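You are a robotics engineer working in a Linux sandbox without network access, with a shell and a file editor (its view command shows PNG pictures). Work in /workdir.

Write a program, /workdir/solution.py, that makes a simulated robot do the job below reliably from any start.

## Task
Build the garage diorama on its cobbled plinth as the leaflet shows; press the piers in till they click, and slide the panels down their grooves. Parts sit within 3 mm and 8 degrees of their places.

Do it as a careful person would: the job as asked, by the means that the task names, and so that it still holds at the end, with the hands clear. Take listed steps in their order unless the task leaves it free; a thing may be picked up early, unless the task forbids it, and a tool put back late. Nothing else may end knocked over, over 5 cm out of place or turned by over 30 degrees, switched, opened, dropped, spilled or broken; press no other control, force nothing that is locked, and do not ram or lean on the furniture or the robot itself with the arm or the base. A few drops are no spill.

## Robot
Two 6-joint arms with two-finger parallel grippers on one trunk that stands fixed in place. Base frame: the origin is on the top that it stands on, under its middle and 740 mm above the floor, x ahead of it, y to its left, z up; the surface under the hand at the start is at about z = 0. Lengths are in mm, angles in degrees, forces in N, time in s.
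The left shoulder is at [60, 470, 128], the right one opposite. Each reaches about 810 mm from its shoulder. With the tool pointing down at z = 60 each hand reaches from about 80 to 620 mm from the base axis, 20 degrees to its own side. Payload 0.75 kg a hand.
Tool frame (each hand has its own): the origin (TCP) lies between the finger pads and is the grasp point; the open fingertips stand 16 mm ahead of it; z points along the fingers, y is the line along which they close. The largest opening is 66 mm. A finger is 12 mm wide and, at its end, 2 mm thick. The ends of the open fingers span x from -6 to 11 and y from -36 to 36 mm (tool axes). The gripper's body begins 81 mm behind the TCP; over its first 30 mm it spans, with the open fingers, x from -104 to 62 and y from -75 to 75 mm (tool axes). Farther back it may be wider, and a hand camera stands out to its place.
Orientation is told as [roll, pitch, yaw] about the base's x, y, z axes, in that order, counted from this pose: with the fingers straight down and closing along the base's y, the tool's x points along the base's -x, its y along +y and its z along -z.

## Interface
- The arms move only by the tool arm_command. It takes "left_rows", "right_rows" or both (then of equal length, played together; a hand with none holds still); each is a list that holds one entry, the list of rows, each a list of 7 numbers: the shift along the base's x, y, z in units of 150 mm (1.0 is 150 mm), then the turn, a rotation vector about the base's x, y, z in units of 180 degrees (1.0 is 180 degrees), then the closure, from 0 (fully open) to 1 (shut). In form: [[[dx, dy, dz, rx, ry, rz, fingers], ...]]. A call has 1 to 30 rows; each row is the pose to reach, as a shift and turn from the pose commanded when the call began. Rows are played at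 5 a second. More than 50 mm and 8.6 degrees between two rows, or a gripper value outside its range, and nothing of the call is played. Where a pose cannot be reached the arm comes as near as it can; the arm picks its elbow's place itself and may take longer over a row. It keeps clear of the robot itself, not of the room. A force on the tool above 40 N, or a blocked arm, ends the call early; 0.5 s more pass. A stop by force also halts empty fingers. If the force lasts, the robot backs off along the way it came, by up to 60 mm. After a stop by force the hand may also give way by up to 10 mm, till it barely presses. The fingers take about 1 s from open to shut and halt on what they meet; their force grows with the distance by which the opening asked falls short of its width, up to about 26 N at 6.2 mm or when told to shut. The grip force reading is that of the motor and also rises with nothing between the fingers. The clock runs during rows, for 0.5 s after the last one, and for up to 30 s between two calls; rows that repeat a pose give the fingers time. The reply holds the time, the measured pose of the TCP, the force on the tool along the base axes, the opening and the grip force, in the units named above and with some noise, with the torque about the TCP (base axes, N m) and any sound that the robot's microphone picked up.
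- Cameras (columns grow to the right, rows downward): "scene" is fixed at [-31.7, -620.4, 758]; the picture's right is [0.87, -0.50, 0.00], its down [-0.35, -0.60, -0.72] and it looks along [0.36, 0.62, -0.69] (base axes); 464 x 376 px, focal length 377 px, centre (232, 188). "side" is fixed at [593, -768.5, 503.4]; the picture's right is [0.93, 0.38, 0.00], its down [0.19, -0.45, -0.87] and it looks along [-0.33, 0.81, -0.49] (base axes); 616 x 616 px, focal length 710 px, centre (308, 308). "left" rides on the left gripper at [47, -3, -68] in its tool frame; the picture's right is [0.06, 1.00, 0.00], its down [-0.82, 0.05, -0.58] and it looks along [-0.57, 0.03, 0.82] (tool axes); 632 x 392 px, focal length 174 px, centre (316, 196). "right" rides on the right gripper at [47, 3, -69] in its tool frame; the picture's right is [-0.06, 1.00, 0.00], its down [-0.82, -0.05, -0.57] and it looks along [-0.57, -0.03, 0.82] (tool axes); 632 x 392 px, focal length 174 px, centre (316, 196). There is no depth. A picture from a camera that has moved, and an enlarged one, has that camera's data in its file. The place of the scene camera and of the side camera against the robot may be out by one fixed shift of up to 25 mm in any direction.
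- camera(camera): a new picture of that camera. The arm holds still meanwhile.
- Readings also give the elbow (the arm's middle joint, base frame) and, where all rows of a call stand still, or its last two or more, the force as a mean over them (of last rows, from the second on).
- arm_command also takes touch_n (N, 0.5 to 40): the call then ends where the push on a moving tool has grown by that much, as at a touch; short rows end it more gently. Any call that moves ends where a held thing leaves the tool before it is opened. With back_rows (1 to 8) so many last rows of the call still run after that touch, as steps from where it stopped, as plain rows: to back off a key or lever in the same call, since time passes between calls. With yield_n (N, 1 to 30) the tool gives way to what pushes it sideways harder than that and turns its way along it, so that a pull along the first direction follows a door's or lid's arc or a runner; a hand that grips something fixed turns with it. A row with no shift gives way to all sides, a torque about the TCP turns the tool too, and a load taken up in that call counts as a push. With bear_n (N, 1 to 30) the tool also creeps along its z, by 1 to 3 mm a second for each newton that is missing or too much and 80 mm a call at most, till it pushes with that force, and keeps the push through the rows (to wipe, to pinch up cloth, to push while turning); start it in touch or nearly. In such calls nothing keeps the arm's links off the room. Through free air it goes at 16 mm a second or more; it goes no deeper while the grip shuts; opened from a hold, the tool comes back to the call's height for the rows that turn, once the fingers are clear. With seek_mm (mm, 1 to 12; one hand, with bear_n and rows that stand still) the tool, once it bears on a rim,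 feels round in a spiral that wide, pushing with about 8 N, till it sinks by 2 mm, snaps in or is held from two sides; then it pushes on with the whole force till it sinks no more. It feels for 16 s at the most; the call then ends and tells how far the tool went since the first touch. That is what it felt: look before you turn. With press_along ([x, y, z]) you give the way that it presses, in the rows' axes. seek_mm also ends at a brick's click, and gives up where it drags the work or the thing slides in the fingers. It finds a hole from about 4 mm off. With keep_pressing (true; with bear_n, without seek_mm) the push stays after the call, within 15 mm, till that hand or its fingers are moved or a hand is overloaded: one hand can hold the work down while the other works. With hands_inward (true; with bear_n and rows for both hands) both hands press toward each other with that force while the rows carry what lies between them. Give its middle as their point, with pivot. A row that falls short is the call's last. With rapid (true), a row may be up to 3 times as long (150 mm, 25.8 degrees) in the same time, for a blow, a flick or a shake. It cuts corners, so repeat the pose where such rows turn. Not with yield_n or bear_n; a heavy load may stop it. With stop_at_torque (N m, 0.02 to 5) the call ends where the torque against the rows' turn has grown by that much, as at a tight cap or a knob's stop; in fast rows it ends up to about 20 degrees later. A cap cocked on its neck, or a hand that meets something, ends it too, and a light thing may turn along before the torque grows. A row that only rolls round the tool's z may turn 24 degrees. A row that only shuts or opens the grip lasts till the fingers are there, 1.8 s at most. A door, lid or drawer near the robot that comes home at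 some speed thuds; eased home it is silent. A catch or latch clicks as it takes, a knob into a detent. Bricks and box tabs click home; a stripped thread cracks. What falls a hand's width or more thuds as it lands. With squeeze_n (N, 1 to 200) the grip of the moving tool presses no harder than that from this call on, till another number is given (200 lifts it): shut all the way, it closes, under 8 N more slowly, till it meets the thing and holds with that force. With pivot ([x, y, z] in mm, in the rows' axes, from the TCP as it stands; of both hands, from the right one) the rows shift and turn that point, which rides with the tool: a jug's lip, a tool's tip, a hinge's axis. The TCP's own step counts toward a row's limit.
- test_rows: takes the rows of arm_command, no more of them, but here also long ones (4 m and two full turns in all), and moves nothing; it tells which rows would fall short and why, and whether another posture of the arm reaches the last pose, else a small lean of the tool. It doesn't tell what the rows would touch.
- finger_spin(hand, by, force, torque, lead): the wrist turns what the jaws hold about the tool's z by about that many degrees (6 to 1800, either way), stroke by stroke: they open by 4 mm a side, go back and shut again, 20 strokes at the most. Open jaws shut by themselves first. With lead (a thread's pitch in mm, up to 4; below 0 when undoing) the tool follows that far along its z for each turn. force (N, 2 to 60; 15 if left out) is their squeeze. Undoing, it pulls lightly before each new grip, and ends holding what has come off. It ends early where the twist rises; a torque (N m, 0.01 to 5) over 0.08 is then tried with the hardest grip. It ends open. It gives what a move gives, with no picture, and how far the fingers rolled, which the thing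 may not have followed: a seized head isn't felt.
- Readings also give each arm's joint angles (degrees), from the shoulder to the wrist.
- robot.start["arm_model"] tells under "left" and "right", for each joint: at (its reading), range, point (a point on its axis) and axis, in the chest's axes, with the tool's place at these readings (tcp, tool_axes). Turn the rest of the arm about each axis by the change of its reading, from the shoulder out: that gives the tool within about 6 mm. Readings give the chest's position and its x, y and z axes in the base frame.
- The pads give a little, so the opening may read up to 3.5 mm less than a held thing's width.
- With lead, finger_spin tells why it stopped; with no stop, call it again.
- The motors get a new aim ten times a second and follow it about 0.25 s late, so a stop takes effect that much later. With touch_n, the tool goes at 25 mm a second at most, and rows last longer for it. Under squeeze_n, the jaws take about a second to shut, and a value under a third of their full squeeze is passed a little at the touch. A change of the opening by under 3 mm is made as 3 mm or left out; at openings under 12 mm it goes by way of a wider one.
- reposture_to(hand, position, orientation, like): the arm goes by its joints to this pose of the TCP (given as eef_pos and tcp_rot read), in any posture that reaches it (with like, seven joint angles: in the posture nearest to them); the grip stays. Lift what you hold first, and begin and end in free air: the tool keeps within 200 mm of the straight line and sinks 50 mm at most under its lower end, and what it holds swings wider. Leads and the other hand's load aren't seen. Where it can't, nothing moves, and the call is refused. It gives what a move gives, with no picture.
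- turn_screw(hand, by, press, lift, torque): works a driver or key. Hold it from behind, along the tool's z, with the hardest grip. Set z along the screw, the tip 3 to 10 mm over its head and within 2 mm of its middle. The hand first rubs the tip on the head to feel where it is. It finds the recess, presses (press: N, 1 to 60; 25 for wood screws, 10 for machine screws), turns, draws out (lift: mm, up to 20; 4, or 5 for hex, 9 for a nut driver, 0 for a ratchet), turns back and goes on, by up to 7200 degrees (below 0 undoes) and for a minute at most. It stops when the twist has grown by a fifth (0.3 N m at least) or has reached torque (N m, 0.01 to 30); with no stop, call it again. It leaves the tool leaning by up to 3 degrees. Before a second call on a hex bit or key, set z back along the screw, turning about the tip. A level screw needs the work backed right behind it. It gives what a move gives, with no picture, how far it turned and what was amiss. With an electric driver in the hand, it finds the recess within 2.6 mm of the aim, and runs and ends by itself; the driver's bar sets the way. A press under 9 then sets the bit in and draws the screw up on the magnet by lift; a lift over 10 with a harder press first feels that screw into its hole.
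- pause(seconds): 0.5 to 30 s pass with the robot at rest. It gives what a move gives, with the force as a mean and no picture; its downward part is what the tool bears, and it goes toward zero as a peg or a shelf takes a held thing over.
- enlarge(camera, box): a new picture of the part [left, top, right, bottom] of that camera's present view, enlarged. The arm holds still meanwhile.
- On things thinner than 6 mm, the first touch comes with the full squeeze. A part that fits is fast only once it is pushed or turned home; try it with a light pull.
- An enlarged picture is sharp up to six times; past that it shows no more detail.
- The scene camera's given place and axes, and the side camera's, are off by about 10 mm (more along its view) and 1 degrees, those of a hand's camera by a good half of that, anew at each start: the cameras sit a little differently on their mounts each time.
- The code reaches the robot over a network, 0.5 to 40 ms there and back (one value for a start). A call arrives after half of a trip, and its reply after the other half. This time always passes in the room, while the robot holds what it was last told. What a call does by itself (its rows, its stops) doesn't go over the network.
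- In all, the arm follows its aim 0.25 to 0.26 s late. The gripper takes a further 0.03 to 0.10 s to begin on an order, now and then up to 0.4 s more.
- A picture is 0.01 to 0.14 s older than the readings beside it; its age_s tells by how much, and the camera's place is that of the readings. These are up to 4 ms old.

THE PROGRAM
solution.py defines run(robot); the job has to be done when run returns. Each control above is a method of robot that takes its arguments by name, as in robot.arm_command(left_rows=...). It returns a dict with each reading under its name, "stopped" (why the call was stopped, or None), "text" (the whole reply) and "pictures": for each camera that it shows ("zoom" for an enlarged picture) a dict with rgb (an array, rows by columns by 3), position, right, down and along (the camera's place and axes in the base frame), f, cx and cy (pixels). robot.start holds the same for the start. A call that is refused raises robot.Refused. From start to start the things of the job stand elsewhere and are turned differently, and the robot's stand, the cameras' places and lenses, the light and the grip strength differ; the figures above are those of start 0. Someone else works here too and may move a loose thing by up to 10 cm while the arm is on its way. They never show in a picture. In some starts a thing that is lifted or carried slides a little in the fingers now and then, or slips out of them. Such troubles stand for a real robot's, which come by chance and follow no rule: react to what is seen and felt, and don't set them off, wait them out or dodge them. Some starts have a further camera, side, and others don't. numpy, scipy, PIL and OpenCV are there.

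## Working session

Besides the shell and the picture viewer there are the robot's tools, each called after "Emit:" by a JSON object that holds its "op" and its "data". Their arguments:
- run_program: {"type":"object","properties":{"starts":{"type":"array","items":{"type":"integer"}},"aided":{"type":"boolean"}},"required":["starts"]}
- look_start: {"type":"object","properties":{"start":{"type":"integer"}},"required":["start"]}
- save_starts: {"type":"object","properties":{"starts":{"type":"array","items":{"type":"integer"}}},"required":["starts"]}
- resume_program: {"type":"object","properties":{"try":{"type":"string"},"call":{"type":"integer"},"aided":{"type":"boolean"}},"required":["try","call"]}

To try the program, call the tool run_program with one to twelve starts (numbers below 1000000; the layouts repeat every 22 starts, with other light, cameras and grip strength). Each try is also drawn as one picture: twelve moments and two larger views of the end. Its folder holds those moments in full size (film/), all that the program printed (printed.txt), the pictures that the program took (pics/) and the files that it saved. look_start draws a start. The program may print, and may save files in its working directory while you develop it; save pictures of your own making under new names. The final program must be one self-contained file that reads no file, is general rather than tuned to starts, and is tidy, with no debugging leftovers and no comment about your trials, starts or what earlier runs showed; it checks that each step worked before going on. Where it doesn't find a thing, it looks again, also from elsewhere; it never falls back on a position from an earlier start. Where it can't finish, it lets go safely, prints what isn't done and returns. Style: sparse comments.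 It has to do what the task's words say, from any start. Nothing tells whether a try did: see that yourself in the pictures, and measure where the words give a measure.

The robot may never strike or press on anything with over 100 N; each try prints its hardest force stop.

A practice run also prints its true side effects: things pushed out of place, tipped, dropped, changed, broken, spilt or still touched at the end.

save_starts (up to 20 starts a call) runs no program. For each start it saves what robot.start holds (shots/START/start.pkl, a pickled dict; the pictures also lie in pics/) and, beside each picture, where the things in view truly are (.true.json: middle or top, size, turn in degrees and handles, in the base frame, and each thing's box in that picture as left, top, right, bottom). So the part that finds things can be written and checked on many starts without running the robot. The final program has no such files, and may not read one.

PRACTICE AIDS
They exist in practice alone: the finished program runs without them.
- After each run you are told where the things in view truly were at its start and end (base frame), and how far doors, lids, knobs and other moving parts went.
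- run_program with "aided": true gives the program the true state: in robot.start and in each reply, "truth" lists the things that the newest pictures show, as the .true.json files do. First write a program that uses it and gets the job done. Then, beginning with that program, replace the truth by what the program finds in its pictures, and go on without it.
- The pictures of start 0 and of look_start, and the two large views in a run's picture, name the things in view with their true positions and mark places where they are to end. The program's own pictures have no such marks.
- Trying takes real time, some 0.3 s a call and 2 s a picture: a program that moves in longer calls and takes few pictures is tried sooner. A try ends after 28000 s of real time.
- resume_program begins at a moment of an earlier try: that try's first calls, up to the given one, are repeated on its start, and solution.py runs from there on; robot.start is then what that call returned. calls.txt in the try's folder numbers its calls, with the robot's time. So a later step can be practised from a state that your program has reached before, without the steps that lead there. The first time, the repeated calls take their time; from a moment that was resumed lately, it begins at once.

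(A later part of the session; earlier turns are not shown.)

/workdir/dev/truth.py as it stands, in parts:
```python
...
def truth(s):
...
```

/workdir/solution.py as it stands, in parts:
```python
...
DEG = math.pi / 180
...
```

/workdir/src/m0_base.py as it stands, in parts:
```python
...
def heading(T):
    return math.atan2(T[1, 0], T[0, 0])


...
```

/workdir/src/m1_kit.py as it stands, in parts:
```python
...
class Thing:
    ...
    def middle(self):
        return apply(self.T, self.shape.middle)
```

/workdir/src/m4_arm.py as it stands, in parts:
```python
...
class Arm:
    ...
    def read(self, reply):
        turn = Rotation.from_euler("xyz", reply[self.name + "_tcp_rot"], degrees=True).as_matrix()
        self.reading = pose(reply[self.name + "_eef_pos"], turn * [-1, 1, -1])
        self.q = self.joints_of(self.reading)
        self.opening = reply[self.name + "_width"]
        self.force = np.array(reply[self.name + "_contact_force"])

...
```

```bash
cd /workdir && cat src/m5_find.py src/m6_plan.py
```

```text
VOXEL = np.array([3.0, 3.0, 4.0])
FIELD = np.array([[-380.0, -520.0], [260.0, 520.0]])


class Evidence:
    """For each paint and each cell of space, the share of the views that show that paint there."""

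    def __init__(self, views, area=FIELD):
        self.low = np.r_[area[0], 2.0]
        self.size = np.r_[(area[1] - area[0]) // VOXEL[:2], 37].astype(int)
        cells = self.low + np.indices([*self.size[:2], 1]).reshape(3, *self.size[:2]).transpose(1, 2, 0) * VOXEL
        sums = np.zeros((self.size[2], *self.size[:2], 7), np.float32)
        for view in views:
            clear = view.clear()[..., None]
            image = np.dstack([likeness(view, view.blurred(0.6))[..., :HOLE] * clear, clear])
            parts = np.ascontiguousarray(image[..., :4]), np.ascontiguousarray(image[..., 4:])
            level = ((cells - view.T[:3, 3]) @ view.T[:3, :3]).astype(np.float32)
            for k, total in enumerate(sums):
                p = level + np.float32(k * VOXEL[2] * view.T[2, :3])
                uv = p[..., :2] / np.maximum(p[..., 2:], 1) * np.float32(view.f) + view.c.astype(np.float32)
                weight = (p[..., 2:] > 30) * 1e4 / (np.einsum("ijk,ijk->ij", p, p)[..., None] + 2e4)
                total += weight * np.dstack([cv2.remap(part, uv, None, cv2.INTER_LINEAR) for part in parts])
        self.share = (sums[..., :-1] / (sums[..., -1:] + 0.03)).transpose(3, 1, 2, 0)

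    def at(self, paints, points):
        i, j, k = np.moveaxis(np.clip(np.rint((points - self.low) / VOXEL).astype(int), 0, self.size - 1), -1, 0)
        return self.share[paints, i, j, k]

    def spots(self, paint):
        """Places over which the paint stands out."""
        top = self.share[paint].max(2)
        found = (top > 0.45) & (top > ndimage.uniform_filter(top, 15) + 0.08)
        return self.low[:2] + np.argwhere(found) * VOXEL[:2]


@functools.lru_cache(None)
def probes(kind):
    """Points in and beside a part, each with a paint and a weight for or against it."""
    main = kind.paints[kind.paints < PALE][0]
    points = kind.filled(2.0, 8.0)
    outside = kind.outside(points)
    paints = np.where((outside < 0).any(1), kind.paints[::-1][(outside[:, ::-1] < 0).argmax(1)], ANY)
    away = outside[:, kind.paints == main].min(1)
    groups = [(paints == main, main, 1), ((away > 3) & (away < 8) & (paints != main) & (points[:, 2] > 0), main, -1),
              ((away < 0) & np.isin(paints, (ANY, GREEN)), main, -0.3), (paints == GREEN, GREEN, 0.3)]
    if kind is ROOF:
        groups += [(paints == PALE, PALE, 0.5), (paints == SLATE, SLATE, 0.5), (paints == SLATE, PALE, -0.5)]
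    chance, rows = np.random.default_rng(0), []
    for members, paint, weight in groups:
        chosen = chance.permutation(points[members])[:int(90 * abs(weight))]
        rows += [[*point, paint, weight / len(chosen)] for point in chosen]
    rows = np.array(rows)
    return main, points[paints == main].mean(0), rows[:, :3], rows[:, 3].astype(int), rows[:, 4]


def floor_at(points, plinth):
    level = MAT_TOP * (np.abs(points[..., :2]) < MAT_HALF).all(-1)
    local = (points[..., :2] - plinth.T[:2, 3]) @ plinth.T[:2, :2]
    return np.where((np.abs(local) < PLINTH.solids[1][0][-1, :2]).all(-1), PLINTH_TOP, level)


def showing(thing, views, count):
    """The views that show most of a thing from nearby."""
    corners = apply(thing.T, thing.shape.corners[::len(thing.shape.corners) // 16 + 1])

    def worth(view):
        offset = corners - view.T[:3, 3]
        clear = view.hand.shape.cast(view.hand.T, view.T[:3, 3], unit(offset))[0] > norm(offset)
        return (clear & view.inside(view.project(corners))).mean() ** 2 * view.f / norm(offset).mean()

    return sorted(views, key=worth, reverse=True)[:count]


def resting_spread(thing, plinth, shift, turn):
    """How far off a resting part may be, in mm and degrees; one that lies or overhangs may also lean."""
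    uneven = np.ptp(floor_at(apply(thing.T, thing.shape.corners), plinth)) > 0
    lean = 3.0 if uneven else 1.5 if thing.T[2, 2] < 0.99 else 0.5
    return [shift, shift, 2.0 if uneven else 0.4, lean, lean, turn]


def find_plinth(evidence, views):
    level = evidence.share[PALE, :, :, int((PLINTH_TOP - evidence.low[2]) / VOXEL[2])]
    cells = evidence.low[:2] + np.indices(level.shape).transpose(1, 2, 0) * VOXEL[:2]
    top = ndimage.binary_opening(ndimage.binary_fill_holes((level > 0.5) & (np.abs(cells) < MAT_HALF).all(2)), iterations=3)
    labels, count = ndimage.label(top)
    if not count:
        return None
    middle, size, angle = cv2.minAreaRect(cells[labels == np.bincount(labels[top]).argmax()].astype(np.float32))
    guesses = [Thing(PLINTH, pose([*middle, 0], rot_z((angle + 90 * (size[0] > size[1]) + turn) * DEG))) for turn in (0, 180)]
    best = max((fit(guess, showing(guess, views, 6), [6, 6, 0.3, 0.1, 0.1, 2]) for guess in guesses), key=lambda t: t.fit)
    return best if best.fit > 0.5 else None


def guesses_for(kind, evidence, plinth, count):
    """The resting poses of a part that agree best with the evidence."""
    main, heart, points, paints, weights = probes(kind)
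    spots, found = evidence.spots(main), []
    floors = floor_at(spots, plinth)
    for rest in kind.rests if len(spots) else []:
        turns = kind.turns if rest[2, 2] > 0.5 else 1
        for yaw in np.arange(0, 360 / turns, 7.5 if kind.radius > 35 else 15) * DEG:
            R = rot_z(yaw) @ rest
            origins = np.c_[spots - (R @ heart)[:2], floors - (kind.corners @ R[2]).min()]
            rough = evidence.at(paints[::6], origins[:, None] + points[::6] @ R.T) @ weights[::6]
            origins = origins[np.argsort(-rough)[:150]]
            scores = evidence.at(paints, origins[:, None] + points @ R.T) @ weights
            found += [(score, origin, R) for score, origin in zip(scores, origins) if score > 0.15]
    chosen = []
    for score, origin, R in sorted(found, key=lambda f: -f[0]):
        T = pose(origin, R)
        if len(chosen) < count and not any(norm(apply(T, kind.middle) - other.middle) < 0.3 * kind.radius + 8
                                           and R[:, 2] @ other.T[:3, 2] > 0.5 for other in chosen):
            chosen.append(Thing(kind, T))
            chosen[-1].evidence = score
    return chosen


def overlap(a, b):
    """Whether two things would stand in each other."""
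    if norm(a.middle - b.middle) > a.shape.radius + b.shape.radius:
        return False
    a, b = sorted((a, b), key=lambda t: t.shape.radius)
    points = a.shape.filled(3.0)
    points = points[a.shape.outside(points).min(1) < 0]
    return (b.shape.outside(apply(inv(b.T) @ a.T, points)).min(1) < 2).mean() > 0.25


def fit_any_turn(guess, views, plinth, known):
    """Fits a part whose turn the evidence leaves in doubt."""
    kind, spread = guess.shape, resting_spread(guess, plinth, 3, 7)
    turns = [0]
    if guess.T[2, 2] < 0.5:
        turns = [0, -20, 20]
    elif kind.turns < 24 and np.ptp(kind.corners[:, 1]) < 30:
        turns = np.arange(0, 360 / kind.turns, 22.5)
    tries = [Thing(kind, nudged(guess.T, np.r_[0, 0, 0, 0, 0, turn * DEG], guess.middle)) for turn in turns]
    guess.T = max((fit(t, views, spread, [plinth, *known], levels=(1,)) for t in tries), key=lambda t: t.fit).T
    return fit(guess, views, spread, [plinth, *known], levels=(0.5, 0, 0))


def find_parts(wanted, evidence, views, plinth, known=()):
    """Looks for the wanted kinds of parts, beside the known things."""
    rivals, found = [], []
    for kind in dict.fromkeys(wanted):
        for guess in guesses_for(kind, evidence, plinth, 2 * wanted.count(kind) + 4):
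            if not any(overlap(guess, other) for other in known):
                rivals.append(fit_any_turn(guess, showing(guess, views, 4), plinth, known))
    for rival in sorted(rivals, key=lambda t: -t.fit - 0.3 * t.evidence):
        spare = wanted.count(rival.shape) > sum(other.shape is rival.shape for other in found)
        if spare and rival.fit > 0.2 and not any(overlap(rival, other) for other in found):
            found.append(rival)
    return found, rivals


MAP_LOW, MAP_CELL, MAP_SIZE = np.array([-540.0, -780.0]), 1.5, (640, 1040)
MARGINS = (1.5, 4.0, 9.0, 18.0)
FINGER_COSTS, BODY_COSTS, TRAVEL_COSTS = (np.inf, 0.4, 0.1, 0), (np.inf, np.inf, 1.0, 0.3), (np.inf, 20, 4, 0.5)
PAD_MIDDLE, FINGERTIP = 2.3, 16.0
ARM_BASE = Shape([turned([(230, 0), (230, 50)], HAND_PAINT), turned([(170, 0), (170, 240)], HAND_PAINT)])
MAST = Shape([turned([(105, 0), (105, 45)], HAND_PAINT), turned([(70, 0), (70, 900)], HAND_PAINT)])


def map_points():
    return MAP_LOW + np.indices(MAP_SIZE).transpose(1, 2, 0) * MAP_CELL


def map_index(points):
    cells = np.clip(((points[..., :2] - MAP_LOW) / MAP_CELL + 0.5).astype(np.int32), 0, np.array(MAP_SIZE) - 1)
    return cells[..., 0] * MAP_SIZE[1] + cells[..., 1]


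def disc(radius):
    return cv2.getStructuringElement(cv2.MORPH_ELLIPSE, (2 * round(radius / MAP_CELL) + 1,) * 2)


def bare_ground(views):
    """Where some view shows the bare mat or the bare table."""
    points = map_points()[::2, ::2]
    beyond = (np.abs(points) - MAT_HALF).max(2)
    points, bare = np.dstack([points, MAT_TOP * (beyond < 0)]), np.abs(beyond) < 4
    for view in views:
        clear = view.clear()[..., None] > 0.9
        masks = cv2.erode((np.dstack(mat_and_wood(view)) & clear).astype(np.uint8), np.ones((3, 3)))
        seen = cv2.remap(masks, view.project(points).astype(np.float32), None, cv2.INTER_NEAREST)
        bare |= (np.where(beyond < 0, seen[..., 0], seen[..., 1]) > 0) & (unit(points - view.T[:3, 3])[..., 2] < -0.3)
    return cv2.morphologyEx(bare.astype(np.uint8).repeat(2, 0).repeat(2, 1), cv2.MORPH_CLOSE, disc(3)) > 0


class Terrain:
    """The height of all that stands on the table, widened by several margins."""

    def __init__(self, things, ground):
        height = ground.copy()
        for thing in things:
            corners = apply(thing.T, thing.shape.corners)
            low, high = (divmod(map_index(p), MAP_SIZE[1]) for p in (corners.min(0) - 2, corners.max(0) + 2))
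            patch = height[low[0]:high[0] + 1, low[1]:high[1] + 1]
            points = MAP_LOW + (np.indices(patch.shape).reshape(2, -1).T + low) * MAP_CELL
            eye = np.r_[thing.middle[:2], 1e5]
            rays = unit(np.c_[points, np.zeros(len(points))] - eye)
            np.maximum(patch, (eye[2] + thing.shape.cast(thing.T, eye, rays)[0] * rays[:, 2]).reshape(patch.shape), patch)
        self.levels = [(cv2.dilate(height, disc(margin)) + margin).ravel() for margin in MARGINS]

    def cost(self, poses, points, prices):
        """For each pose, the price of the least margin that the points fall within."""
        world = np.einsum("nij,pj->npi", poses[:, :3, :3].astype(np.float32), points.astype(np.float32), optimize=True)
        world += poses[:, None, :3, 3].astype(np.float32)
        index, cost, near = map_index(world), np.zeros(len(poses)), np.arange(len(poses))
        for level, price in zip(self.levels[::-1], prices[::-1]):
            near = near[(world[near, :, 2] < level[index[near]]).any(1)]
            cost[near] = price
        return cost

    def hand_cost(self, poses, opening):
        fingers, body = hand_points(opening)
        cost = self.cost(poses, body, BODY_COSTS)
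        free = cost < np.inf
        cost[free] += self.cost(poses[free], fingers, FINGER_COSTS)
        return cost


@functools.lru_cache(None)
def hand_points(opening):
    """Points on the fingers, and points on and in the rest of the hand."""
    fingers, body = (Shape(solids) for solids in (hand_shape(opening).solids[:2], hand_shape(opening).solids[2:]))
    inner = body.filled(22.0)
    return (np.r_[fingers.corners, fingers.marks[::4, 0]],
            np.r_[body.corners, body.marks[::4, 0], inner[body.outside(inner).min(1) < 0]])


class Grasps:
    """The ways to hold a kind of part, as poses of the tool in the part's frame."""

    def __init__(self, kind):
        rows = []
        for across, width, point, least, most in kind.holds:
            opening = int(max(width, min(np.ptp(kind.corners @ across), 22)) + 13)
            closed = np.concatenate(hand_points(round(width)))
            for lean, beyond in itertools.product(np.arange(-most, most + 1, 7.5 if most > 60 else 5), (7.5, 4.5)):
                R = pointing(math.atan2(-across[0], across[1]), lean * DEG)
                G = pose(point - R @ [PAD_MIDDLE, 0, FINGERTIP - beyond], R)
                if abs(lean) >= least and kind.outside(apply(G, closed)).min() > -1.3:
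                    rows.append((G, width, opening, 0.4 * (beyond < 5)))
        self.poses, self.widths, self.openings, self.costs = (np.array(column) for column in zip(*rows))
        self.turns = np.array([pose(R=rot_z(2 * math.pi * k / kind.turns)) for k in range(kind.turns)])
        self.kind = kind

    def headroom(self, T, tools):
        """How far the tool must rise for its fingertips to clear the part."""
        return np.maximum(apply(T, self.kind.corners)[:, 2].max() - tools[..., 2, 3] + FINGERTIP + 8, 22)

    def prices(self, arm, T, terrain, rise=0.0, fussy=1.0):
        """The cost of each grasp of a part at T, for each of the part's like turns."""
        tools = T @ self.turns[:, None] @ self.poses
        above = tools.copy()
        above[..., 2, 3] += np.maximum(self.headroom(T, tools), rise)
        lean = np.arccos(np.clip(-tools[..., 2, 2], -1, 1)) / DEG
        askew = np.abs(tools[..., 2, 1])
        cost = np.maximum(arm.strain(tools), arm.strain(above)) + self.costs / 2 + fussy * (lean / 60) ** 2 + 6 * askew
        cost += 0.5 * np.maximum(tools[..., 2, 0], 0)
        cost[(lean > 76) | (askew > askew.min(0).max() + 0.1) | (askew > 0.6)] = np.inf
        for opening in set(self.openings):
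            these = (cost < np.inf) & (self.openings == opening)
            cost[these] += terrain.hand_cost(tools[these], opening)
        return cost


grasps_of = functools.lru_cache(None)(Grasps)


class Move:
    """One arm's carrying of a part to a pose, with the tool at grasp in the part's frame."""

    def __init__(self, arm, grasps, index, turn, target, final):
        self.arm, self.target, self.final = arm, target, final
        self.grasp, self.turn = grasps.poses[index], turn
        self.width, self.opening = grasps.widths[index], grasps.openings[index]
        self.key = arm.name, index


def plan(arms, part, goal, entry, terrain, stations, avoid=()):
    """The first move of the cheapest way to bring a part to its goal, if need be by setting it down between."""
    grasps = grasps_of(part.shape)

    def prices(T, *more):
        table = np.array([grasps.prices(arm, T, terrain, *more) for arm in arms])
        for name, index in avoid:
            table[[arm.name for arm in arms].index(name), :, index] += 1.5
        return table.min(1), table.argmin(1)

    (source, source_turn), stops = prices(part.T), [(goal, *prices(goal, entry + 14, 2.0))]
    onward = stops[0][1][None]
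    if (source + onward).min() > 5:
        stops += [(T, *prices(T)) for T in stations()]
        costs = np.array([cost for _, cost, _ in stops])
        onward = np.where(np.arange(len(stops))[:, None, None] == 0, costs, np.inf)
        for _ in range(3):
            onward[1:] = costs[1:] + (costs[1:] + onward.min(0)).min((1, 2), keepdims=True) + 1.5
    total = source + onward
    stop, side, index = np.unravel_index(total.argmin(), total.shape)
    if total.min() == np.inf:
        return None
    T, _, turn = stops[stop]
    move = Move(arms[side], grasps, index, grasps.turns[source_turn[side, index]], T @ grasps.turns[turn[side, index]], stop == 0)
    move.cost = total.min()
    return move


def travel(arm, q, terrain, load=None):
    """Moves up, across and down to joint positions, clear of the terrain; load is points that the tool carries."""
    points = np.concatenate([*hand_points(round(arm.opening)), *([] if load is None else [load])])
    ends = np.array([arm.tool(), arm.tool(q)])
    options = []
    for height in (-1, 30, 70, 120, 180):
        top = ends[:, 2, 3].max() + height if height > 0 else 0
        stops = [arm.q, arm.raised(arm.q, top - ends[0, 2, 3]), arm.raised(q, top - ends[1, 2, 3]), q]
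        path = [p for a, b in zip(stops, stops[1:]) if b is not a for p in arm.sweep(a, b)]
        poses = np.array([arm.tool(a + (b - a) * k / 3) for a, b in zip([arm.q, *path], path) for k in (1, 2, 3)])
        aside = norm((poses[:, None] - ends)[..., :2, [0, 2, 3]] * [60, 100, 1]).max(-1).min(1) > 5
        cost = terrain.cost(poses[aside], points, TRAVEL_COSTS).max(initial=0)
        options.append((cost + height / 200, path))
        if cost == 0:
            break
    cost, path = min(options, key=lambda option: option[0])
    if cost == np.inf:
        raise Trouble("the %s arm finds no free way" % arm.name)
    arm.follow(path)


def sight(eyes, lens, clear, points):
    """For cameras and points: how well each is seen, and from which of six sides."""
    local = np.einsum("npi,nij->npj", points - eyes[:, None, :3, 3], eyes[:, :3, :3])
    uv = local[..., :2] / np.maximum(local[..., 2:], 1) * lens.f + lens.c
    u, v = np.moveaxis(np.clip(uv, 0, lens.size - 1).astype(int), -1, 0)
    way = unit(points - eyes[:, None, :3, 3])
    worth = lens.inside(uv, 6) * clear[v, u] * np.minimum(200 / norm(local), 1.2) * np.clip(-way[..., 2] * 2.5 - 0.5, 0, 1)
    worth *= np.clip(0.4 + 1.5 * norm(way[..., :2]), 0, 1)
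    return worth, (np.arctan2(way[..., 1], way[..., 0]) * 3 / math.pi % 6).astype(int) % 6


def viewpoints(arm, points, terrain, views, count):
    """Joint positions from which the hand's camera adds most to what the views show of some points."""
    seen, index = np.zeros((len(points), 6)), np.arange(len(points))
    for view in views:
        worth, side = (a[0] for a in sight(view.T[None], view, view.clear(), points))
        seen[index, side] = np.maximum(seen[index, side], worth)
    low, high = np.maximum(points.min(0)[:2] - 130, FIELD[0]), np.minimum(points.max(0)[:2] + 130, FIELD[1])
    turns = [pointing(yaw * DEG, tilt * DEG) for yaw in range(0, 360, 45) for tilt in (0, 25)]
    poses = np.array([pose((x, y, z), R) for x in np.arange(low[0], high[0], 65) for y in np.arange(low[1], high[1], 65)
                      for z in (130, 165, 200) for R in turns])
    poses = poses[arm.strain(poses) < 1]
    poses = poses[terrain.cost(poses, np.concatenate(hand_points(66)), TRAVEL_COSTS) == 0]
    arm.lens.T, arm.lens.hand = arm.mount, Thing(hand_shape(66), np.eye(4))
    worth, side = sight(poses @ arm.mount, arm.lens, arm.lens.clear(), points)
    chosen = []
    for _ in range(count if len(poses) else 0):
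        gain = np.maximum(worth - seen[index, side], 0)
        best = (np.exp(-seen.sum(1)) * (1 - np.exp(-gain))).sum(1).argmax()
        if gain[best].max() > 0.1:
            seen[index, side[best]] += gain[best]
            chosen.append(arm.joints_for(poses[best]))
    tour = [arm.q]
    while chosen:
        tour.append(chosen.pop(int(norm(np.array(chosen) - tour[-1]).argmin())))
    return tour[1:]
```

```bash
cd /workdir && for f in dev/hook.py dev/d1.py dev/util.py dev/d5.py dev/d4.py dev/d7.py dev/lib.py dev/truth.py dev/t_find.py dev/embed.py; do echo "#### $f"; cat $f; done
```

```text
#### dev/hook.py


import pickle, time, json
np.set_printoptions(suppress=True, linewidth=200, precision=2)
class Logged:
    def __init__(s, robot):
        s.robot = robot; s.start = robot.start; s.Refused = robot.Refused; s.log = []; s.n = 0; s.last = robot.start
    def __getattr__(s, name):
        def call(**k):
            r = getattr(s.robot, name)(**k); s.n += 1
            if 'left_eef_pos' in r: s.last = r
            s.log.append(dict(n=s.n, name=name, args=k, reply={a: b for a, b in r.items() if a != 'pictures'}))
            return r
        return call
def save(name, o): pickle.dump(o, open(name + '.pkl', 'wb'))
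def vdict(v):
    d = dict(v.__dict__); h = d.pop('hand'); d['tool'] = h.T; d['opening'] = 2 * abs(h.shape.solids[0][0][0, 1]) - 1; return d
def mosaic(arm, name, z=3, rows=None):
    W, H = 632, 392; M = np.zeros((H * z, W * z, 3), np.uint8); qs = []
    full = arm.look(); ref = cv2.resize(full.rgb, (W * z, H * z))
    for i in range(rows or z):
        for j in range(z):
            p = arm.robot.enlarge(camera=arm.name, box=[j * W / z, i * H / z, (j + 1) * W / z, (i + 1) * H / z])['pictures']['zoom']
            sl = np.s_[i * H:(i + 1) * H, j * W:(j + 1) * W]
            M[sl] = np.clip(p['rgb'] * (ref[sl].mean() / p['rgb'].mean()), 0, 255); qs.append(arm.view_of(p).q)
    full.q = np.mean(qs + [full.q], 0); full.T = arm.tool(full.q) @ arm.mount
    full.rgb = M; full.f *= z; full.c = (full.c + .5) * z - .5; full.size = full.size * z
    d = vdict(full); d['tool'] = arm.tool(full.q); d.pop('rgb'); cv2.imwrite(name + '.png', M[..., ::-1]); save(name, d)
    return full
#### dev/d1.py


SURVEY = [(0, 300, 170, 0, 0, 0), (40, 260, 150, -60, 10, 10), (10, 330, 160, 70, -10, 0), (-40, 200, 210, -130, 0, -10),
          (-150, 230, 170, -100, 20, 0), (-190, 90, 170, -170, -10, 10), (-130, 130, 170, 30, -15, 0), (-80, 100, 150, 0, 25, -10),
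          (30, 100, 140, -45, 0, 0), (-20, 20, 160, -80, 15, 15), (60, 30, 150, -45, 30, 0), (70, 160, 150, -150, -10, -10), (90, 280, 140, -90, -10, 0)]
def survey(arm):
    views = []
    for x, y, z, yaw, tilt, roll in SURVEY:
        m = -arm.side
        q = arm.solve(pose([x, y * m, z], pointing(yaw * m * DEG, tilt * DEG, roll * m * DEG)))
        if q is None: print('unreachable', x, y); continue
        arm.swing(q); views.append(arm.look())
    return views
def park(arm): arm.swing(arm.solve(pose([-90, -400 * arm.side, 230], pointing(0))))
def start_up(robot):
    arms = [Arm(robot, 'left'), Arm(robot, 'right')]
    first = [View(robot.start['pictures'][a.name], a.name) for a in arms]
    for a, v in zip(arms, first): v.grey = a.grey = mat_colour([v])
    M = inv(find_mat(first)); allv = []
    for a in arms: a.base = M @ a.base
    for a in arms: park(a)
    for a in arms:
        vs = survey(a); a.grey = mat_colour(vs)
        for v in vs: v.grey = a.grey
        t = time.time(); r = a.calibrate(vs); park(a); allv += vs
        open('cal.txt', 'a').write(str((a.name, len(r), r[:, :3].std(0), r[:, 3:].std(0) / DEG, a.offsets / DEG, gap(a.mount, a.told_mount) * [1, 1, 1, 57, 57, 57], a.base[:3, 3] + [355, 15, 0] - a.shoulder, rotvec(a.base[:3, :3]) / DEG)) + '\n')
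    save('survey', dict(views=[vdict(v) for v in allv], arms=[{k: v for k, v in a.__dict__.items() if k != 'robot'} for a in arms]))
    return arms, allv
#### dev/util.py
def P(x, y, z, yaw=0, tilt=0, roll=0): return pose([x, y, z], pointing(yaw * DEG, tilt * DEG, roll * DEG))
def go(a, T):
    q = a.solve(T)
    if q is None: print('unreachable', a.name, T[:3, 3]); return False
    a.swing(q); return True
def cam_pose(a, point, yaw, tilt, dist, up=20):
    R = pointing(yaw * DEG, tilt * DEG) @ a.mount[:3, :3]
    return pose(np.array(point) - dist * R @ unit([0, -math.tan(up * DEG), 1]), R) @ inv(a.mount)
def zoom_at(a, point, z, name=None, **extra):
    v = a.look(); uv = v.project(np.array(point, float)); w = np.array([632, 392]) / z
    lt = np.clip(uv - w / 2, 0, v.size - w)
    v = a.view_of(a.robot.enlarge(camera=a.name, box=[*lt.tolist(), *(lt + w).tolist()])['pictures']['zoom'])
    if name:
        d = vdict(v); d['tool'] = a.tool(v.q); d.update(extra); cv2.imwrite(name + '.png', d.pop('rgb')[..., ::-1]); save(name, d)
    return v
def settle(a, T, tip=(0, 0, 0), **k):
    n = a.robot.n; ok = a.settle(T, tip, **k); SET.append((a.robot.n - n) * (1 if ok else -1))
SET = []
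def pick(a, T, opening=40, lift=70, squeeze=200):
    a.closure = 1 - opening / 66; go(a, shifted(T, 70 * Z)); a.line(shifted(T, 25 * Z)); a.line(T, step=10); settle(a, T)
    a.grip(0, squeeze_n=squeeze); G = a.tool(); w = a.opening; a.line(shifted(T, 15 * Z), step=5); a.line(shifted(T, lift * Z))
    return G, w
def extra(r):
    return ' | '.join(l for l in r['text'].split('\n') if not l.startswith(('time', 'left_', 'right_', 'chest', 'left j', 'right j')))
def rep(a, tag, r, H, goal):
    e = gap(a.tool() @ H, goal); print(' ', tag, e * [1, 1, 1, 57.3, 57.3, 57.3], 'F', a.force, 't', r['time'], r['stopped'] or '', extra(r))
def still(a, n=2, **k): return a.send([a.q + a.lag] * n, **k)
#### dev/d5.py
u = np.array([1, 1, 1, 57.3, 57.3, 57.3])
def local(a, H, goal):
    D = inv(goal) @ a.tool() @ H; return np.r_[D[:3, 3], rotvec(D[:3, :3])]
def peck(a, H, goal, entry, half, capture, log, tries=14):
    tip = H[:3, 3]; rng = np.random.default_rng(1)
    S = rng.normal(size=(500, 3)) * [.6, .6, .35 * DEG]; S[0] = 0; w = np.ones(len(S))
    def fits(d): return (np.abs(d[..., 0]) + half * np.abs(d[..., 2]) < capture[0]) & (np.abs(d[..., 1]) < capture[1])
    near = fits(.7 * (S[:, None] - S))
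    a.line(shifted(goal, (entry + 14) * Z) @ inv(H)); a.line(shifted(goal, (entry + 5) * Z) @ inv(H), step=5)
    within = np.r_[.7 * capture[0], .6 * capture[1], 1.3, .6 * DEG, .6 * DEG, .55 * capture[0] / half]
    for k in range(tries):
        s = S[(near @ w).argmax()] if k else S[0]
        q = a.solve(goal @ pose([s[0], s[1], entry], rot_z(s[2])) @ inv(H)); lever = -a.jacobian(apply(a.tool(), tip))[2, 1]
        n = a.robot.n; a.settle(a.tool(q - np.eye(6)[1] * 2.6 / lever), tip, within, goal[:3, :3]); log.append(('settle %d aim %s' % (a.robot.n - n, s * [1, 1, 57.3]), a.force[2], local(a, H, goal) * u))
        for i in range(6):
            h = local(a, H, goal)[2] - entry
            a.drive(np.eye(6)[1] * min(h + 4.5, 4.5) / lever, learn=float(h > 1.2)); m = local(a, H, goal); log.append(('down', a.force[2], m * u))
            if m[2] < entry - 2.5: return k + 1
            if h < 1.2 and h - (m[2] - entry) < .4: break
        w[fits(S - m[[0, 1, 5]])] *= .25
    return 0
def run(robot):
    robot = Logged(robot); L, R = restore(robot); a = L; log = []
    try:
        for T0, T, goal, half in ((pose([120, 355, 5]), P(120, 355, 74, -90, 20), pose([110.3, 55.4, 29]), 50), (pose([45, 355, 5]), P(45, 355, 72, -90), pose([30.3, 55.4, 29]), 50),
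                            (pose([45, 228, 5]), P(45, 228, 74, -90, 25), pose([70.3, .4, 29], rot_z(90 * DEG)), 35), (pose([120, 228, 5]), P(120, 228, 72, -90), pose([70.3, 110.4, 29], rot_z(90 * DEG)), 35)):
            G, w = pick(a, T, opening=24, lift=110); H = inv(T) @ T0; H[[0, 2], 3] = (inv(G) @ T0)[[0, 2], 3]
            go(a, shifted(goal @ inv(H), [-15, 15, 95])); log.append(('panel', 0, a.band / DEG))
            k = peck(a, H, goal, 68, half, (.55, 1.5), log); print('panel', k, robot.n)
            if k:
                for i in range(12):
                    h = local(a, H, goal)[2]; a.line(shifted(goal, max(h - 14, -2) * Z) @ inv(H), step=4, learn=False); log.append(('slide', a.force[2], local(a, H, goal) * u))
                    if local(a, H, goal)[2] < 1: break
                a.grip(20); a.line(shifted(a.tool(), 60 * Z))
            else: a.line(shifted(a.tool(), 20 * Z)); go(a, P(-100, 250, 170)); a.line(P(-100, 250, 80)); a.grip(30); a.line(P(-100, 250, 170))
        park(a); print(SET)
    finally:
        save('log', robot.log); open('steps.txt', 'w').write('\n'.join('%s %.1f %s' % l for l in log))
#### dev/d4.py
def put(a, H, goal, entry, within, offsets, log):
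    W = goal @ inv(H); tip = H[:3, 3]; u = [1, 1, 1, 57.3, 57.3, 57.3]
    a.line(shifted(W, (entry + 14) * Z)); a.line(shifted(W, (entry + 5) * Z), step=5)
    for k, off in enumerate(offsets):
        V = shifted(W, goal[:3, :3] @ [*off, 0]); n = a.robot.n
        a.settle(shifted(V, (entry + 2.2) * Z), tip, within); log.append(('settle', a.robot.n - n, -a.miss(W, tip) * u))
        for i in range(5):
            a.step(V, tip, -3, .35); h = -a.miss(W, tip)[2]; log.append(('down', a.force[2], -a.miss(W, tip) * u))
            if h < entry - 3: return k + 1, W, tip
        a.step(V, tip, 3, .3)
    return 0, W, tip
def run(robot):
    robot = Logged(robot); L, R = restore(robot); a = L; log = []; u = np.array([1, 1, 1, 57.3, 57.3, 57.3])
    OFF = [(0, 0), (0, 0), (.5, 0), (-.5, 0), (0, .5), (0, -.5), (1, 0), (-1, 0)]
    try:
        for y0, s, tilt, off in ((140, (110, 0), 22, 0), (84, (30, 0), 12, 0), (28, (110, 110), 0, 0), (-28, (30, 110), 0, 1.5)):
            T0 = pose([-112, y0, 5]); T = P(-112, y0 + 1, 75, -90, tilt)
            G, w = pick(a, T, opening=34, lift=110); H = inv(T) @ T0; H[[0, 2], 3] = (inv(G) @ T0)[[0, 2], 3]
            goal = pose([s[0], s[1] + .2, 21]); go(a, shifted(goal @ inv(H), [0, 20, 95])); log.append(('pier', 0, goal[:3, 3]))
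            k, W, tip = put(a, H, goal, 8, FINE, OFF, log); a.heard = False
            if off: W = nudged(W, np.r_[0, 0, 0, 0, off / 54, 0], goal[:3, 3])
            for push in (0, 0, 4, 8, 12, 16, 20, 24, 28):
                a.step(W, tip, -2 if not push else -.5, .4, push, 2); log.append(('push %d %s' % (push, a.heard), a.force[2], -a.miss(W, tip) * u))
                if a.heard: break
            a.step(W, tip, 0, .3, 0, 2); log.append(('ease', a.force[2], -a.miss(W, tip) * u))
            print('pier', k, push, a.heard); a.grip(34); a.line(shifted(a.tool(), 60 * Z))
        go(a, P(50, 85, 125, -90, 0)); mosaic(a, 'after1', 3, 2); go(a, P(70, 40, 125, -90, 10)); mosaic(a, 'after2', 3, 2); print('call', robot.n)
        for T0, T, goal in ((pose([120, 355, 5]), P(120, 355, 74, -90, 15), pose([110, 55.2, 29])), (pose([45, 355, 5]), P(45, 355, 72, -90), pose([30, 55.2, 29])),
                            (pose([45, 228, 5]), P(45, 228, 74, -90, 20), pose([70, .2, 29], rot_z(90 * DEG))), (pose([120, 228, 5]), P(120, 228, 72, -90), pose([70, 110.2, 29], rot_z(90 * DEG)))):
            G, w = pick(a, T, opening=24, lift=110); H = inv(T) @ T0; H[[0, 2], 3] = (inv(G) @ T0)[[0, 2], 3]
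            go(a, shifted(goal @ inv(H), [-15, 15, 95])); log.append(('panel', 0, goal[:3, 3]))
            wi = FINE * [.7, 1.4, 1, 1, 1, .6] if abs(goal[0, 0]) > .5 else FINE * [1.4, .7, 1, 1, 1, .6]
            k, W, tip = put(a, H, goal, 68, wi, OFF[:4] * 2 + OFF[-2:], log); print('panel', k)
            if k:
                for i in range(25):
                    h = -a.miss(W, tip)[2]; a.step(W, tip, -min(6, h + 2), .3); log.append(('slide', a.force[2], -a.miss(W, tip) * u))
                    if -a.miss(W, tip)[2] < 1: break
                a.grip(20); a.line(shifted(a.tool(), 60 * Z))
            else: a.line(shifted(a.tool(), 20 * Z)); go(a, P(-100, 250, 170)); a.line(P(-100, 250, 80)); a.grip(30); a.line(P(-100, 250, 170))
        park(a); print(SET)
    finally:
        save('log', robot.log); open('steps.txt', 'w').write('\n'.join('%s %.1f %s' % l for l in log))
#### dev/d7.py
def run(robot):
    robot = Logged(robot); L, R = restore(robot)
    k = 0
    for a, pt, yaw, tilt, dist in ((L, (120, 355, 40), 0, 5, 170), (L, (120, 355, 40), 180, -5, 185), (L, (45, 355, 40), 180, -5, 185), (L, (45, 228, 40), 180, -5, 185), (L, (-40, 235, 30), 180, 0, 170),
                                   (R, (-30, -290, 35), 0, 20, 150), (R, (-30, -290, 35), 180, 0, 170), (R, (-30, -290, 35), 90, 20, 190), (R, (85, -305, 35), 0, 10, 190), (R, (85, -305, 35), 90, 20, 190)):
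        T = cam_pose(a, pt, yaw, tilt, dist); print(k, T[:3, 3])
        if T[2, 3] < 105: T = shifted(T, (105 - T[2, 3]) * Z)
        if go(a, shifted(T, 50 * Z)) and go(a, T): zoom_at(a, pt, 3.2, 'p%d' % k); go(a, shifted(T, 50 * Z))
        k += 1
#### dev/lib.py
import glob,pickle,time
exec(''.join(open(f).read() for f in sorted(glob.glob('/workdir/src/m*.py'))))
np.set_printoptions(suppress=True,linewidth=220,precision=2)
def obj(cls,d):
    o=cls.__new__(cls); o.__dict__.update(d); return o
def load_survey(run):
    D=pickle.load(open(run+'/survey.pkl','rb'))
    arms=[obj(Arm,a) for a in D['arms']]
    return arms,[fix(obj(View,v),arms[v['camera']=='right'].tool(v['q'])) for v in D['views']]
def fix(v,tool):
    v.level=float(np.log(np.percentile(v.rgb[::4,::4].mean(2),85)+6)); v.hand=Thing(hand_shape(round(min(getattr(v,'opening',66)+1,66))),tool); return v
def load_mosaic(f):
    v=obj(View,pickle.load(open(f+'.pkl','rb'))); v.rgb=np.ascontiguousarray(cv2.imread(f+'.png')[...,::-1]); return fix(v,v.tool)
def show(im,name='v/a.png'): cv2.imwrite('/workdir/'+name,im[...,::-1])
def rect(v,O,U,V,ur,vr,s=10,tick=5,label=''):
    """plane O+u U+v V, u to the right, v up"""
    u=np.arange(ur[0]*s,ur[1]*s+1)/s; w=np.arange(vr[1]*s,vr[0]*s-1,-1)/s
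    Pn=np.array(O,float)+u[None,:,None]*np.array(U,float)+w[:,None,None]*np.array(V,float)
    uv=v.project(Pn).astype(np.float32); im=cv2.remap(v.rgb,uv[...,0],uv[...,1],cv2.INTER_CUBIC)
    im=cv2.copyMakeBorder(im,14,16,26,4,cv2.BORDER_CONSTANT,value=(255,255,255)); F=cv2.FONT_HERSHEY_SIMPLEX
    for a in range(int(np.ceil(ur[0])),int(ur[1])+1):
        x=int(round((a-ur[0])*s))+26
        if a%tick==0: cv2.putText(im,str(a),(x-8,im.shape[0]-1),F,.33,(0,0,0))
        if a%tick==0 or s>=6: im[-16:-16+(6 if a%tick==0 else 3),x]=0
        if a%tick==0:
            for b in range(int(np.ceil(vr[0]/tick))*tick,int(vr[1])+1,tick):
                y=int(round((vr[1]-b)*s))+14; im[y-1:y+2,x]=(0,255,255); im[y,x-1:x+2]=(0,255,255)
    for b in range(int(np.ceil(vr[0])),int(vr[1])+1):
        y=int(round((vr[1]-b)*s))+14
        if b%tick==0: cv2.putText(im,str(b),(0,y+3),F,.3,(0,0,0))
        if b%tick==0 or s>=6: im[y,26-(5 if b%tick==0 else 2):26]=0
    cv2.putText(im,label,(28,11),F,.4,(200,0,0)); return im
def tile(ims,W=1560):
    rows=[[]]
    for im in ims:
        if sum(i.shape[1] for i in rows[-1])+im.shape[1]>W: rows.append([])
        rows[-1].append(im)
    out=[]
    for r in rows:
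        h=max(i.shape[0] for i in r); R=np.hstack([np.pad(i,((0,h-i.shape[0]),(0,0),(0,0)),constant_values=255) for i in r]); out.append(R)
    w=max(o.shape[1] for o in out)
    return np.vstack([np.pad(o,((0,0),(0,w-o.shape[1]),(0,0)),constant_values=255) for o in out])
def prect(v,T,O,U,V,*a,**k): return rect(v,apply(T,O),T[:3,:3]@np.array(U,float),T[:3,:3]@np.array(V,float),*a,**k)
def overlay(v,things,crop=None,scale=1,col=(0,255,255)):
    im=v.rgb.copy(); o=np.zeros(2)
    if crop is not None:
        uv=v.project(apply(crop.T,crop.shape.corners)); m=.12*(uv.max(0)-uv.min(0)).max()+4
        lo=np.clip(uv.min(0)-m,0,v.size-2).astype(int); hi=np.clip(uv.max(0)+m,lo+2,v.size).astype(int); im=im[lo[1]:hi[1],lo[0]:hi[0]]; o=lo
        if scale>20: scale=scale/max(im.shape[:2])
    im=cv2.resize(im,None,fx=scale,fy=scale,interpolation=cv2.INTER_CUBIC)
    for t in things:
        P=apply(t.T,t.shape.marks[:,0]); d=P-v.T[:3,3]; r=norm(d); ok=t.shape.cast(t.T,v.T[:3,3],d/r[:,None])[0]>r-.4
        ok&=((P-v.T[:3,3])@v.T[:3,2]>5)
        for p in ((v.project(P[ok])-o+.5)*scale-.5): 
            if abs(p).max()<1e4: cv2.circle(im,(int(p[0]*16),int(p[1]*16)),12,col,-1,cv2.LINE_AA,4)
    return im
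#### dev/truth.py
# truth (mat frame) of the loose things from shots
import json,glob
KN={'long window panel':LONG_WINDOW,'garage door panel':DOOR,'short window panel':SHORT_WINDOW,'low yard panel':YARD_WALL,'slate roof':ROOF,'brick chimney':CHIMNEY,'petrol dispenser':PUMP,'street lantern post':LANTERN,'blue oil drum':DRUM,'tall brick pier':TALL_PIER,'short brick pier':SHORT_PIER}
def truth(s):
    seen={}
    for f in glob.glob('/workdir/shots/%d/pics/*.true.json'%s):
        J=json.load(open(f))
        for t in (J if isinstance(J,list) else J.get('things',[])):
            if t['name'] in KN and t.get('centre'): seen[(t['name'],tuple(round(x) for x in t['centre']))]=t
    out=[]
    for t in seen.values():
        k=KN[t['name']]; m=np.array(t['centre'])-[355,15,0]; R=rot_z((t['yaw']+90)*DEG)
        th=Thing(k,pose(m-R@k.middle,R)); th.lying=t['tilt']>20; th.raw=t; out.append(th)
    return out
#### dev/t_find.py
exec(open('/workdir/dev/lib.py').read()); exec(open('/workdir/dev/truth.py').read())
import sys
KIT=[TALL_PIER]*4+[SHORT_PIER]*2+[DOOR,LONG_WINDOW,SHORT_WINDOW,SHORT_WINDOW,YARD_WALL,YARD_WALL,ROOF,CHIMNEY,DRUM,DRUM,PUMP,LANTERN]
for run in sys.argv[1:]:
    s=int(run.split('start')[1]); arms,views=load_survey('runs/'+run); T=truth(s); t0=time.time()
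    E=Evidence(views); t1=time.time(); pl=find_plinth(E,views); found,riv=find_parts(KIT,E,views,pl)
    print(run,'t',round(t1-t0,1),round(time.time()-t1,1),'plinth',pl.T[:3,3],round(heading(pl.T)/DEG,2),round(pl.fit,2),'n',len(found))
    ok=[]
    for f in found:
        m=[t for t in T if t.shape is f.shape and norm(t.middle-f.middle)<(8 if t.lying else 2.5)]
        if m: ok.append('%s %.2f/%.2f'%(f.shape.name[:7],f.fit,f.evidence))
        else: print('    ??',f.shape.name,f.middle,f.T[:3,2],'%.2f/%.2f'%(f.fit,f.evidence))
    print('   ',' '.join(ok))
    print('    missed',[(t.shape.name,t.middle.round()) for t in T if not any(f.shape is t.shape and norm(t.middle-f.middle)<8 for f in found)])
    print('    losers',' '.join('%s%s%.2f/%.2f'%(f.shape.name[:7],f.middle.round().astype(int),f.fit,f.evidence) for f in sorted([r for r in riv if r not in found],key=lambda t:-t.fit-.3*t.evidence)[:4]))
#### dev/embed.py
import sys,pickle,base64
D=pickle.load(open(sys.argv[1]+'/survey.pkl','rb'))
arms=[{k:a[k].tolist() for k in('base','offsets','mount','told_mount','grey')} for a in D['arms']]
open('/workdir/dev/_state.py','w').write('\nSTATE = %r\n'%arms+'''
def restore(robot):
    arms = []
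    for n, d in zip(('left', 'right'), STATE):
        robot.start.setdefault('pictures', {}).setdefault(n, dict(rgb=np.zeros((4, 4, 3), np.uint8), f=1, cx=1, cy=1, right=X, down=Y, along=Z, position=X))
        a = Arm(robot, n); a.__dict__.update({k: np.array(v) for k, v in d.items()}); arms.append(a)
    return arms
''')
```

View /workdir/start0/pics/000_side.png

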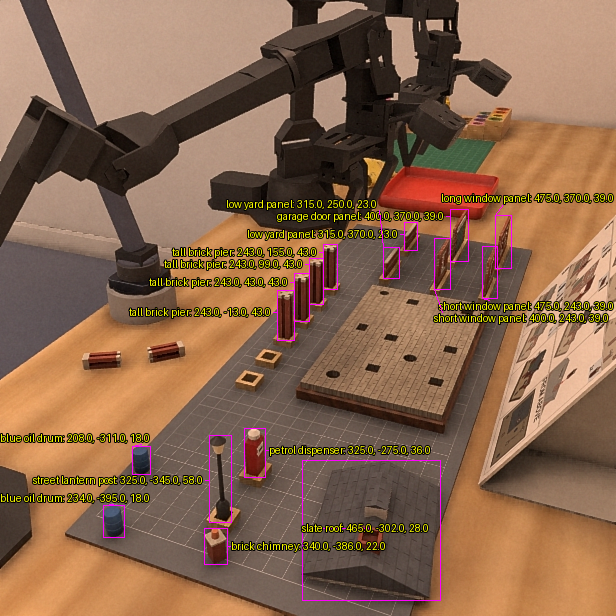

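```bash
cd /workdir && ls runs | tr '\n' ' ' && ls runs/018_start0 | head -30 && python3 -c "
exec(open('dev/lib.py').read()); exec(open('dev/truth.py').read())
for s in range(22):
    T=truth(s)
    print(s,' '.join('%s(%d,%d%s)'%(t.shape.name[:4],t.middle[0],t.middle[1],(',%d'%(heading(t.T)/DEG) if t.shape in(ROOF,) else '')+('L' if t.lying else '')) for t in T if t.shape in (ROOF,CHIMNEY,DRUM)))
for t in truth(0): print(t.shape.name,t.T[:3,3],round(heading(t.T)/DEG))
"
```

```text
002_start1 004_start2 005_start2 006_start2 007_start2 007_start9 008_start9 009_start9 010_start2 010_start9 011_start2 011_start9 012_start2 013_start2 014_start2 015_start2 016_start2 017_start2 018_start0 018_start1 018_start3 018_start4 018_start5 018_start6 018_start7 018_start8 019_start2 cal.txt
calls.txt
door_0.png
door_1.png
door_2.png
door_3.png
film
film.png
log.pkl
long_0.png
long_1.png
long_2.png
long_3.png
pics
pier0_0.png
pier0_1.png
pier0_2.png
pier0_3.png
pier1_0.png
pier1_1.png
pier1_2.png
pier1_3.png
pier2_0.png
pier2_1.png
pier2_2.png
pier2_3.png
pier3_0.png
pier3_1.png
pier3_2.png
pier3_3.png
0 roof(110,-317,9) chim(-15,-401) drum(-147,-326) drum(-121,-410)
1 roof(75,-363,-17) chim(27,-229) drum(-220,-44) drum(-215,-115)
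2 roof(85,-305,0) chim(89,-402) drum(-145,-372) drum(-72,-202)
3 roof(93,-396,121) chim(-34,-448L) drum(-144,-123) drum(-127,-288)
4 roof(107,-381,-36) chim(4,-256) drum(-177,-221) drum(-153,-318)
5 roof(68,-248,-99) chim(95,-402) drum(-61,-210) drum(-208,-196)
6 roof(133,-322,-139) chim(-30,-225) drum(-299,-121) drum(-143,-273)
7 roof(75,-383,112) chim(13,-232) drum(-189,-104L) drum(-72,-118)
8 roof(180,-329,56) chim(-35,-253) drum(-246,-314) drum(-146,-295)
9 roof(103,-384,6) chim(-18,-391) drum(-73,-246) drum(-62,-300)
10 roof(117,-298,73) chim(13,-420) drum(-223,-65) drum(-276,-211)
11 roof(159,-361,62) chim(35,-326) drum(-73,-268) drum(-164,-18)
12 roof(171,-336,-169) chim(28,-317) drum(-152,-110) drum(-62,-182)
13 roof(171,-333,-78) chim(57,-308) drum(-129,-402) drum(-136,-289)
14 roof(153,-307,-118) chim(-39,-414) drum(-177,-41) drum(-235,-294)
15 roof(75,-341,-19) chim(178,-296) drum(-64,-391) drum(-134,-71)
16 roof(89,-371,-68) chim(179,-244) drum(-84,-188) drum(-75,-218)
17 roof(162,-389,-72) chim(-23,-251) drum(-268,-44) drum(-150,-116)
18 roof(119,-284,-95) chim(111,-369) drum(-160,88) drum(-243,-286)
19 roof(104,-388,-4) chim(-30,-225) drum(-68,-187) drum(-187,-309L)
20 roof(155,-339,-73) chim(9,-423) drum(-233,-93) drum(-87,-204)
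21 roof(131,-372,128) chim(-2,-425) drum(-73,-240) drum(-298,-73)
long window panel [120. 355.   5.] 0
door panel [ 45. 355.   5.] 0
short window panel [120. 228.   5.] 0
short window panel [ 45. 228.   5.] 0
yard panel [-40.  355.    4.7] 0
yard panel [-40.  235.    4.7] 0
roof [ 110. -317.    5.] 9
chimney [ -15. -401.    5.] 55
pump [ -30. -290.    5.] 0
lantern [ -30. -360.    5.] 0
drum [-147. -326.    5.] 55
drum [-121. -410.    5.] -57
tall pier [-112.  140.    5.] 0
tall pier [-112.   84.    5.] 0
tall pier [-112.   28.    5.] 0
tall pier [-112.  -28.    5.] 0
```

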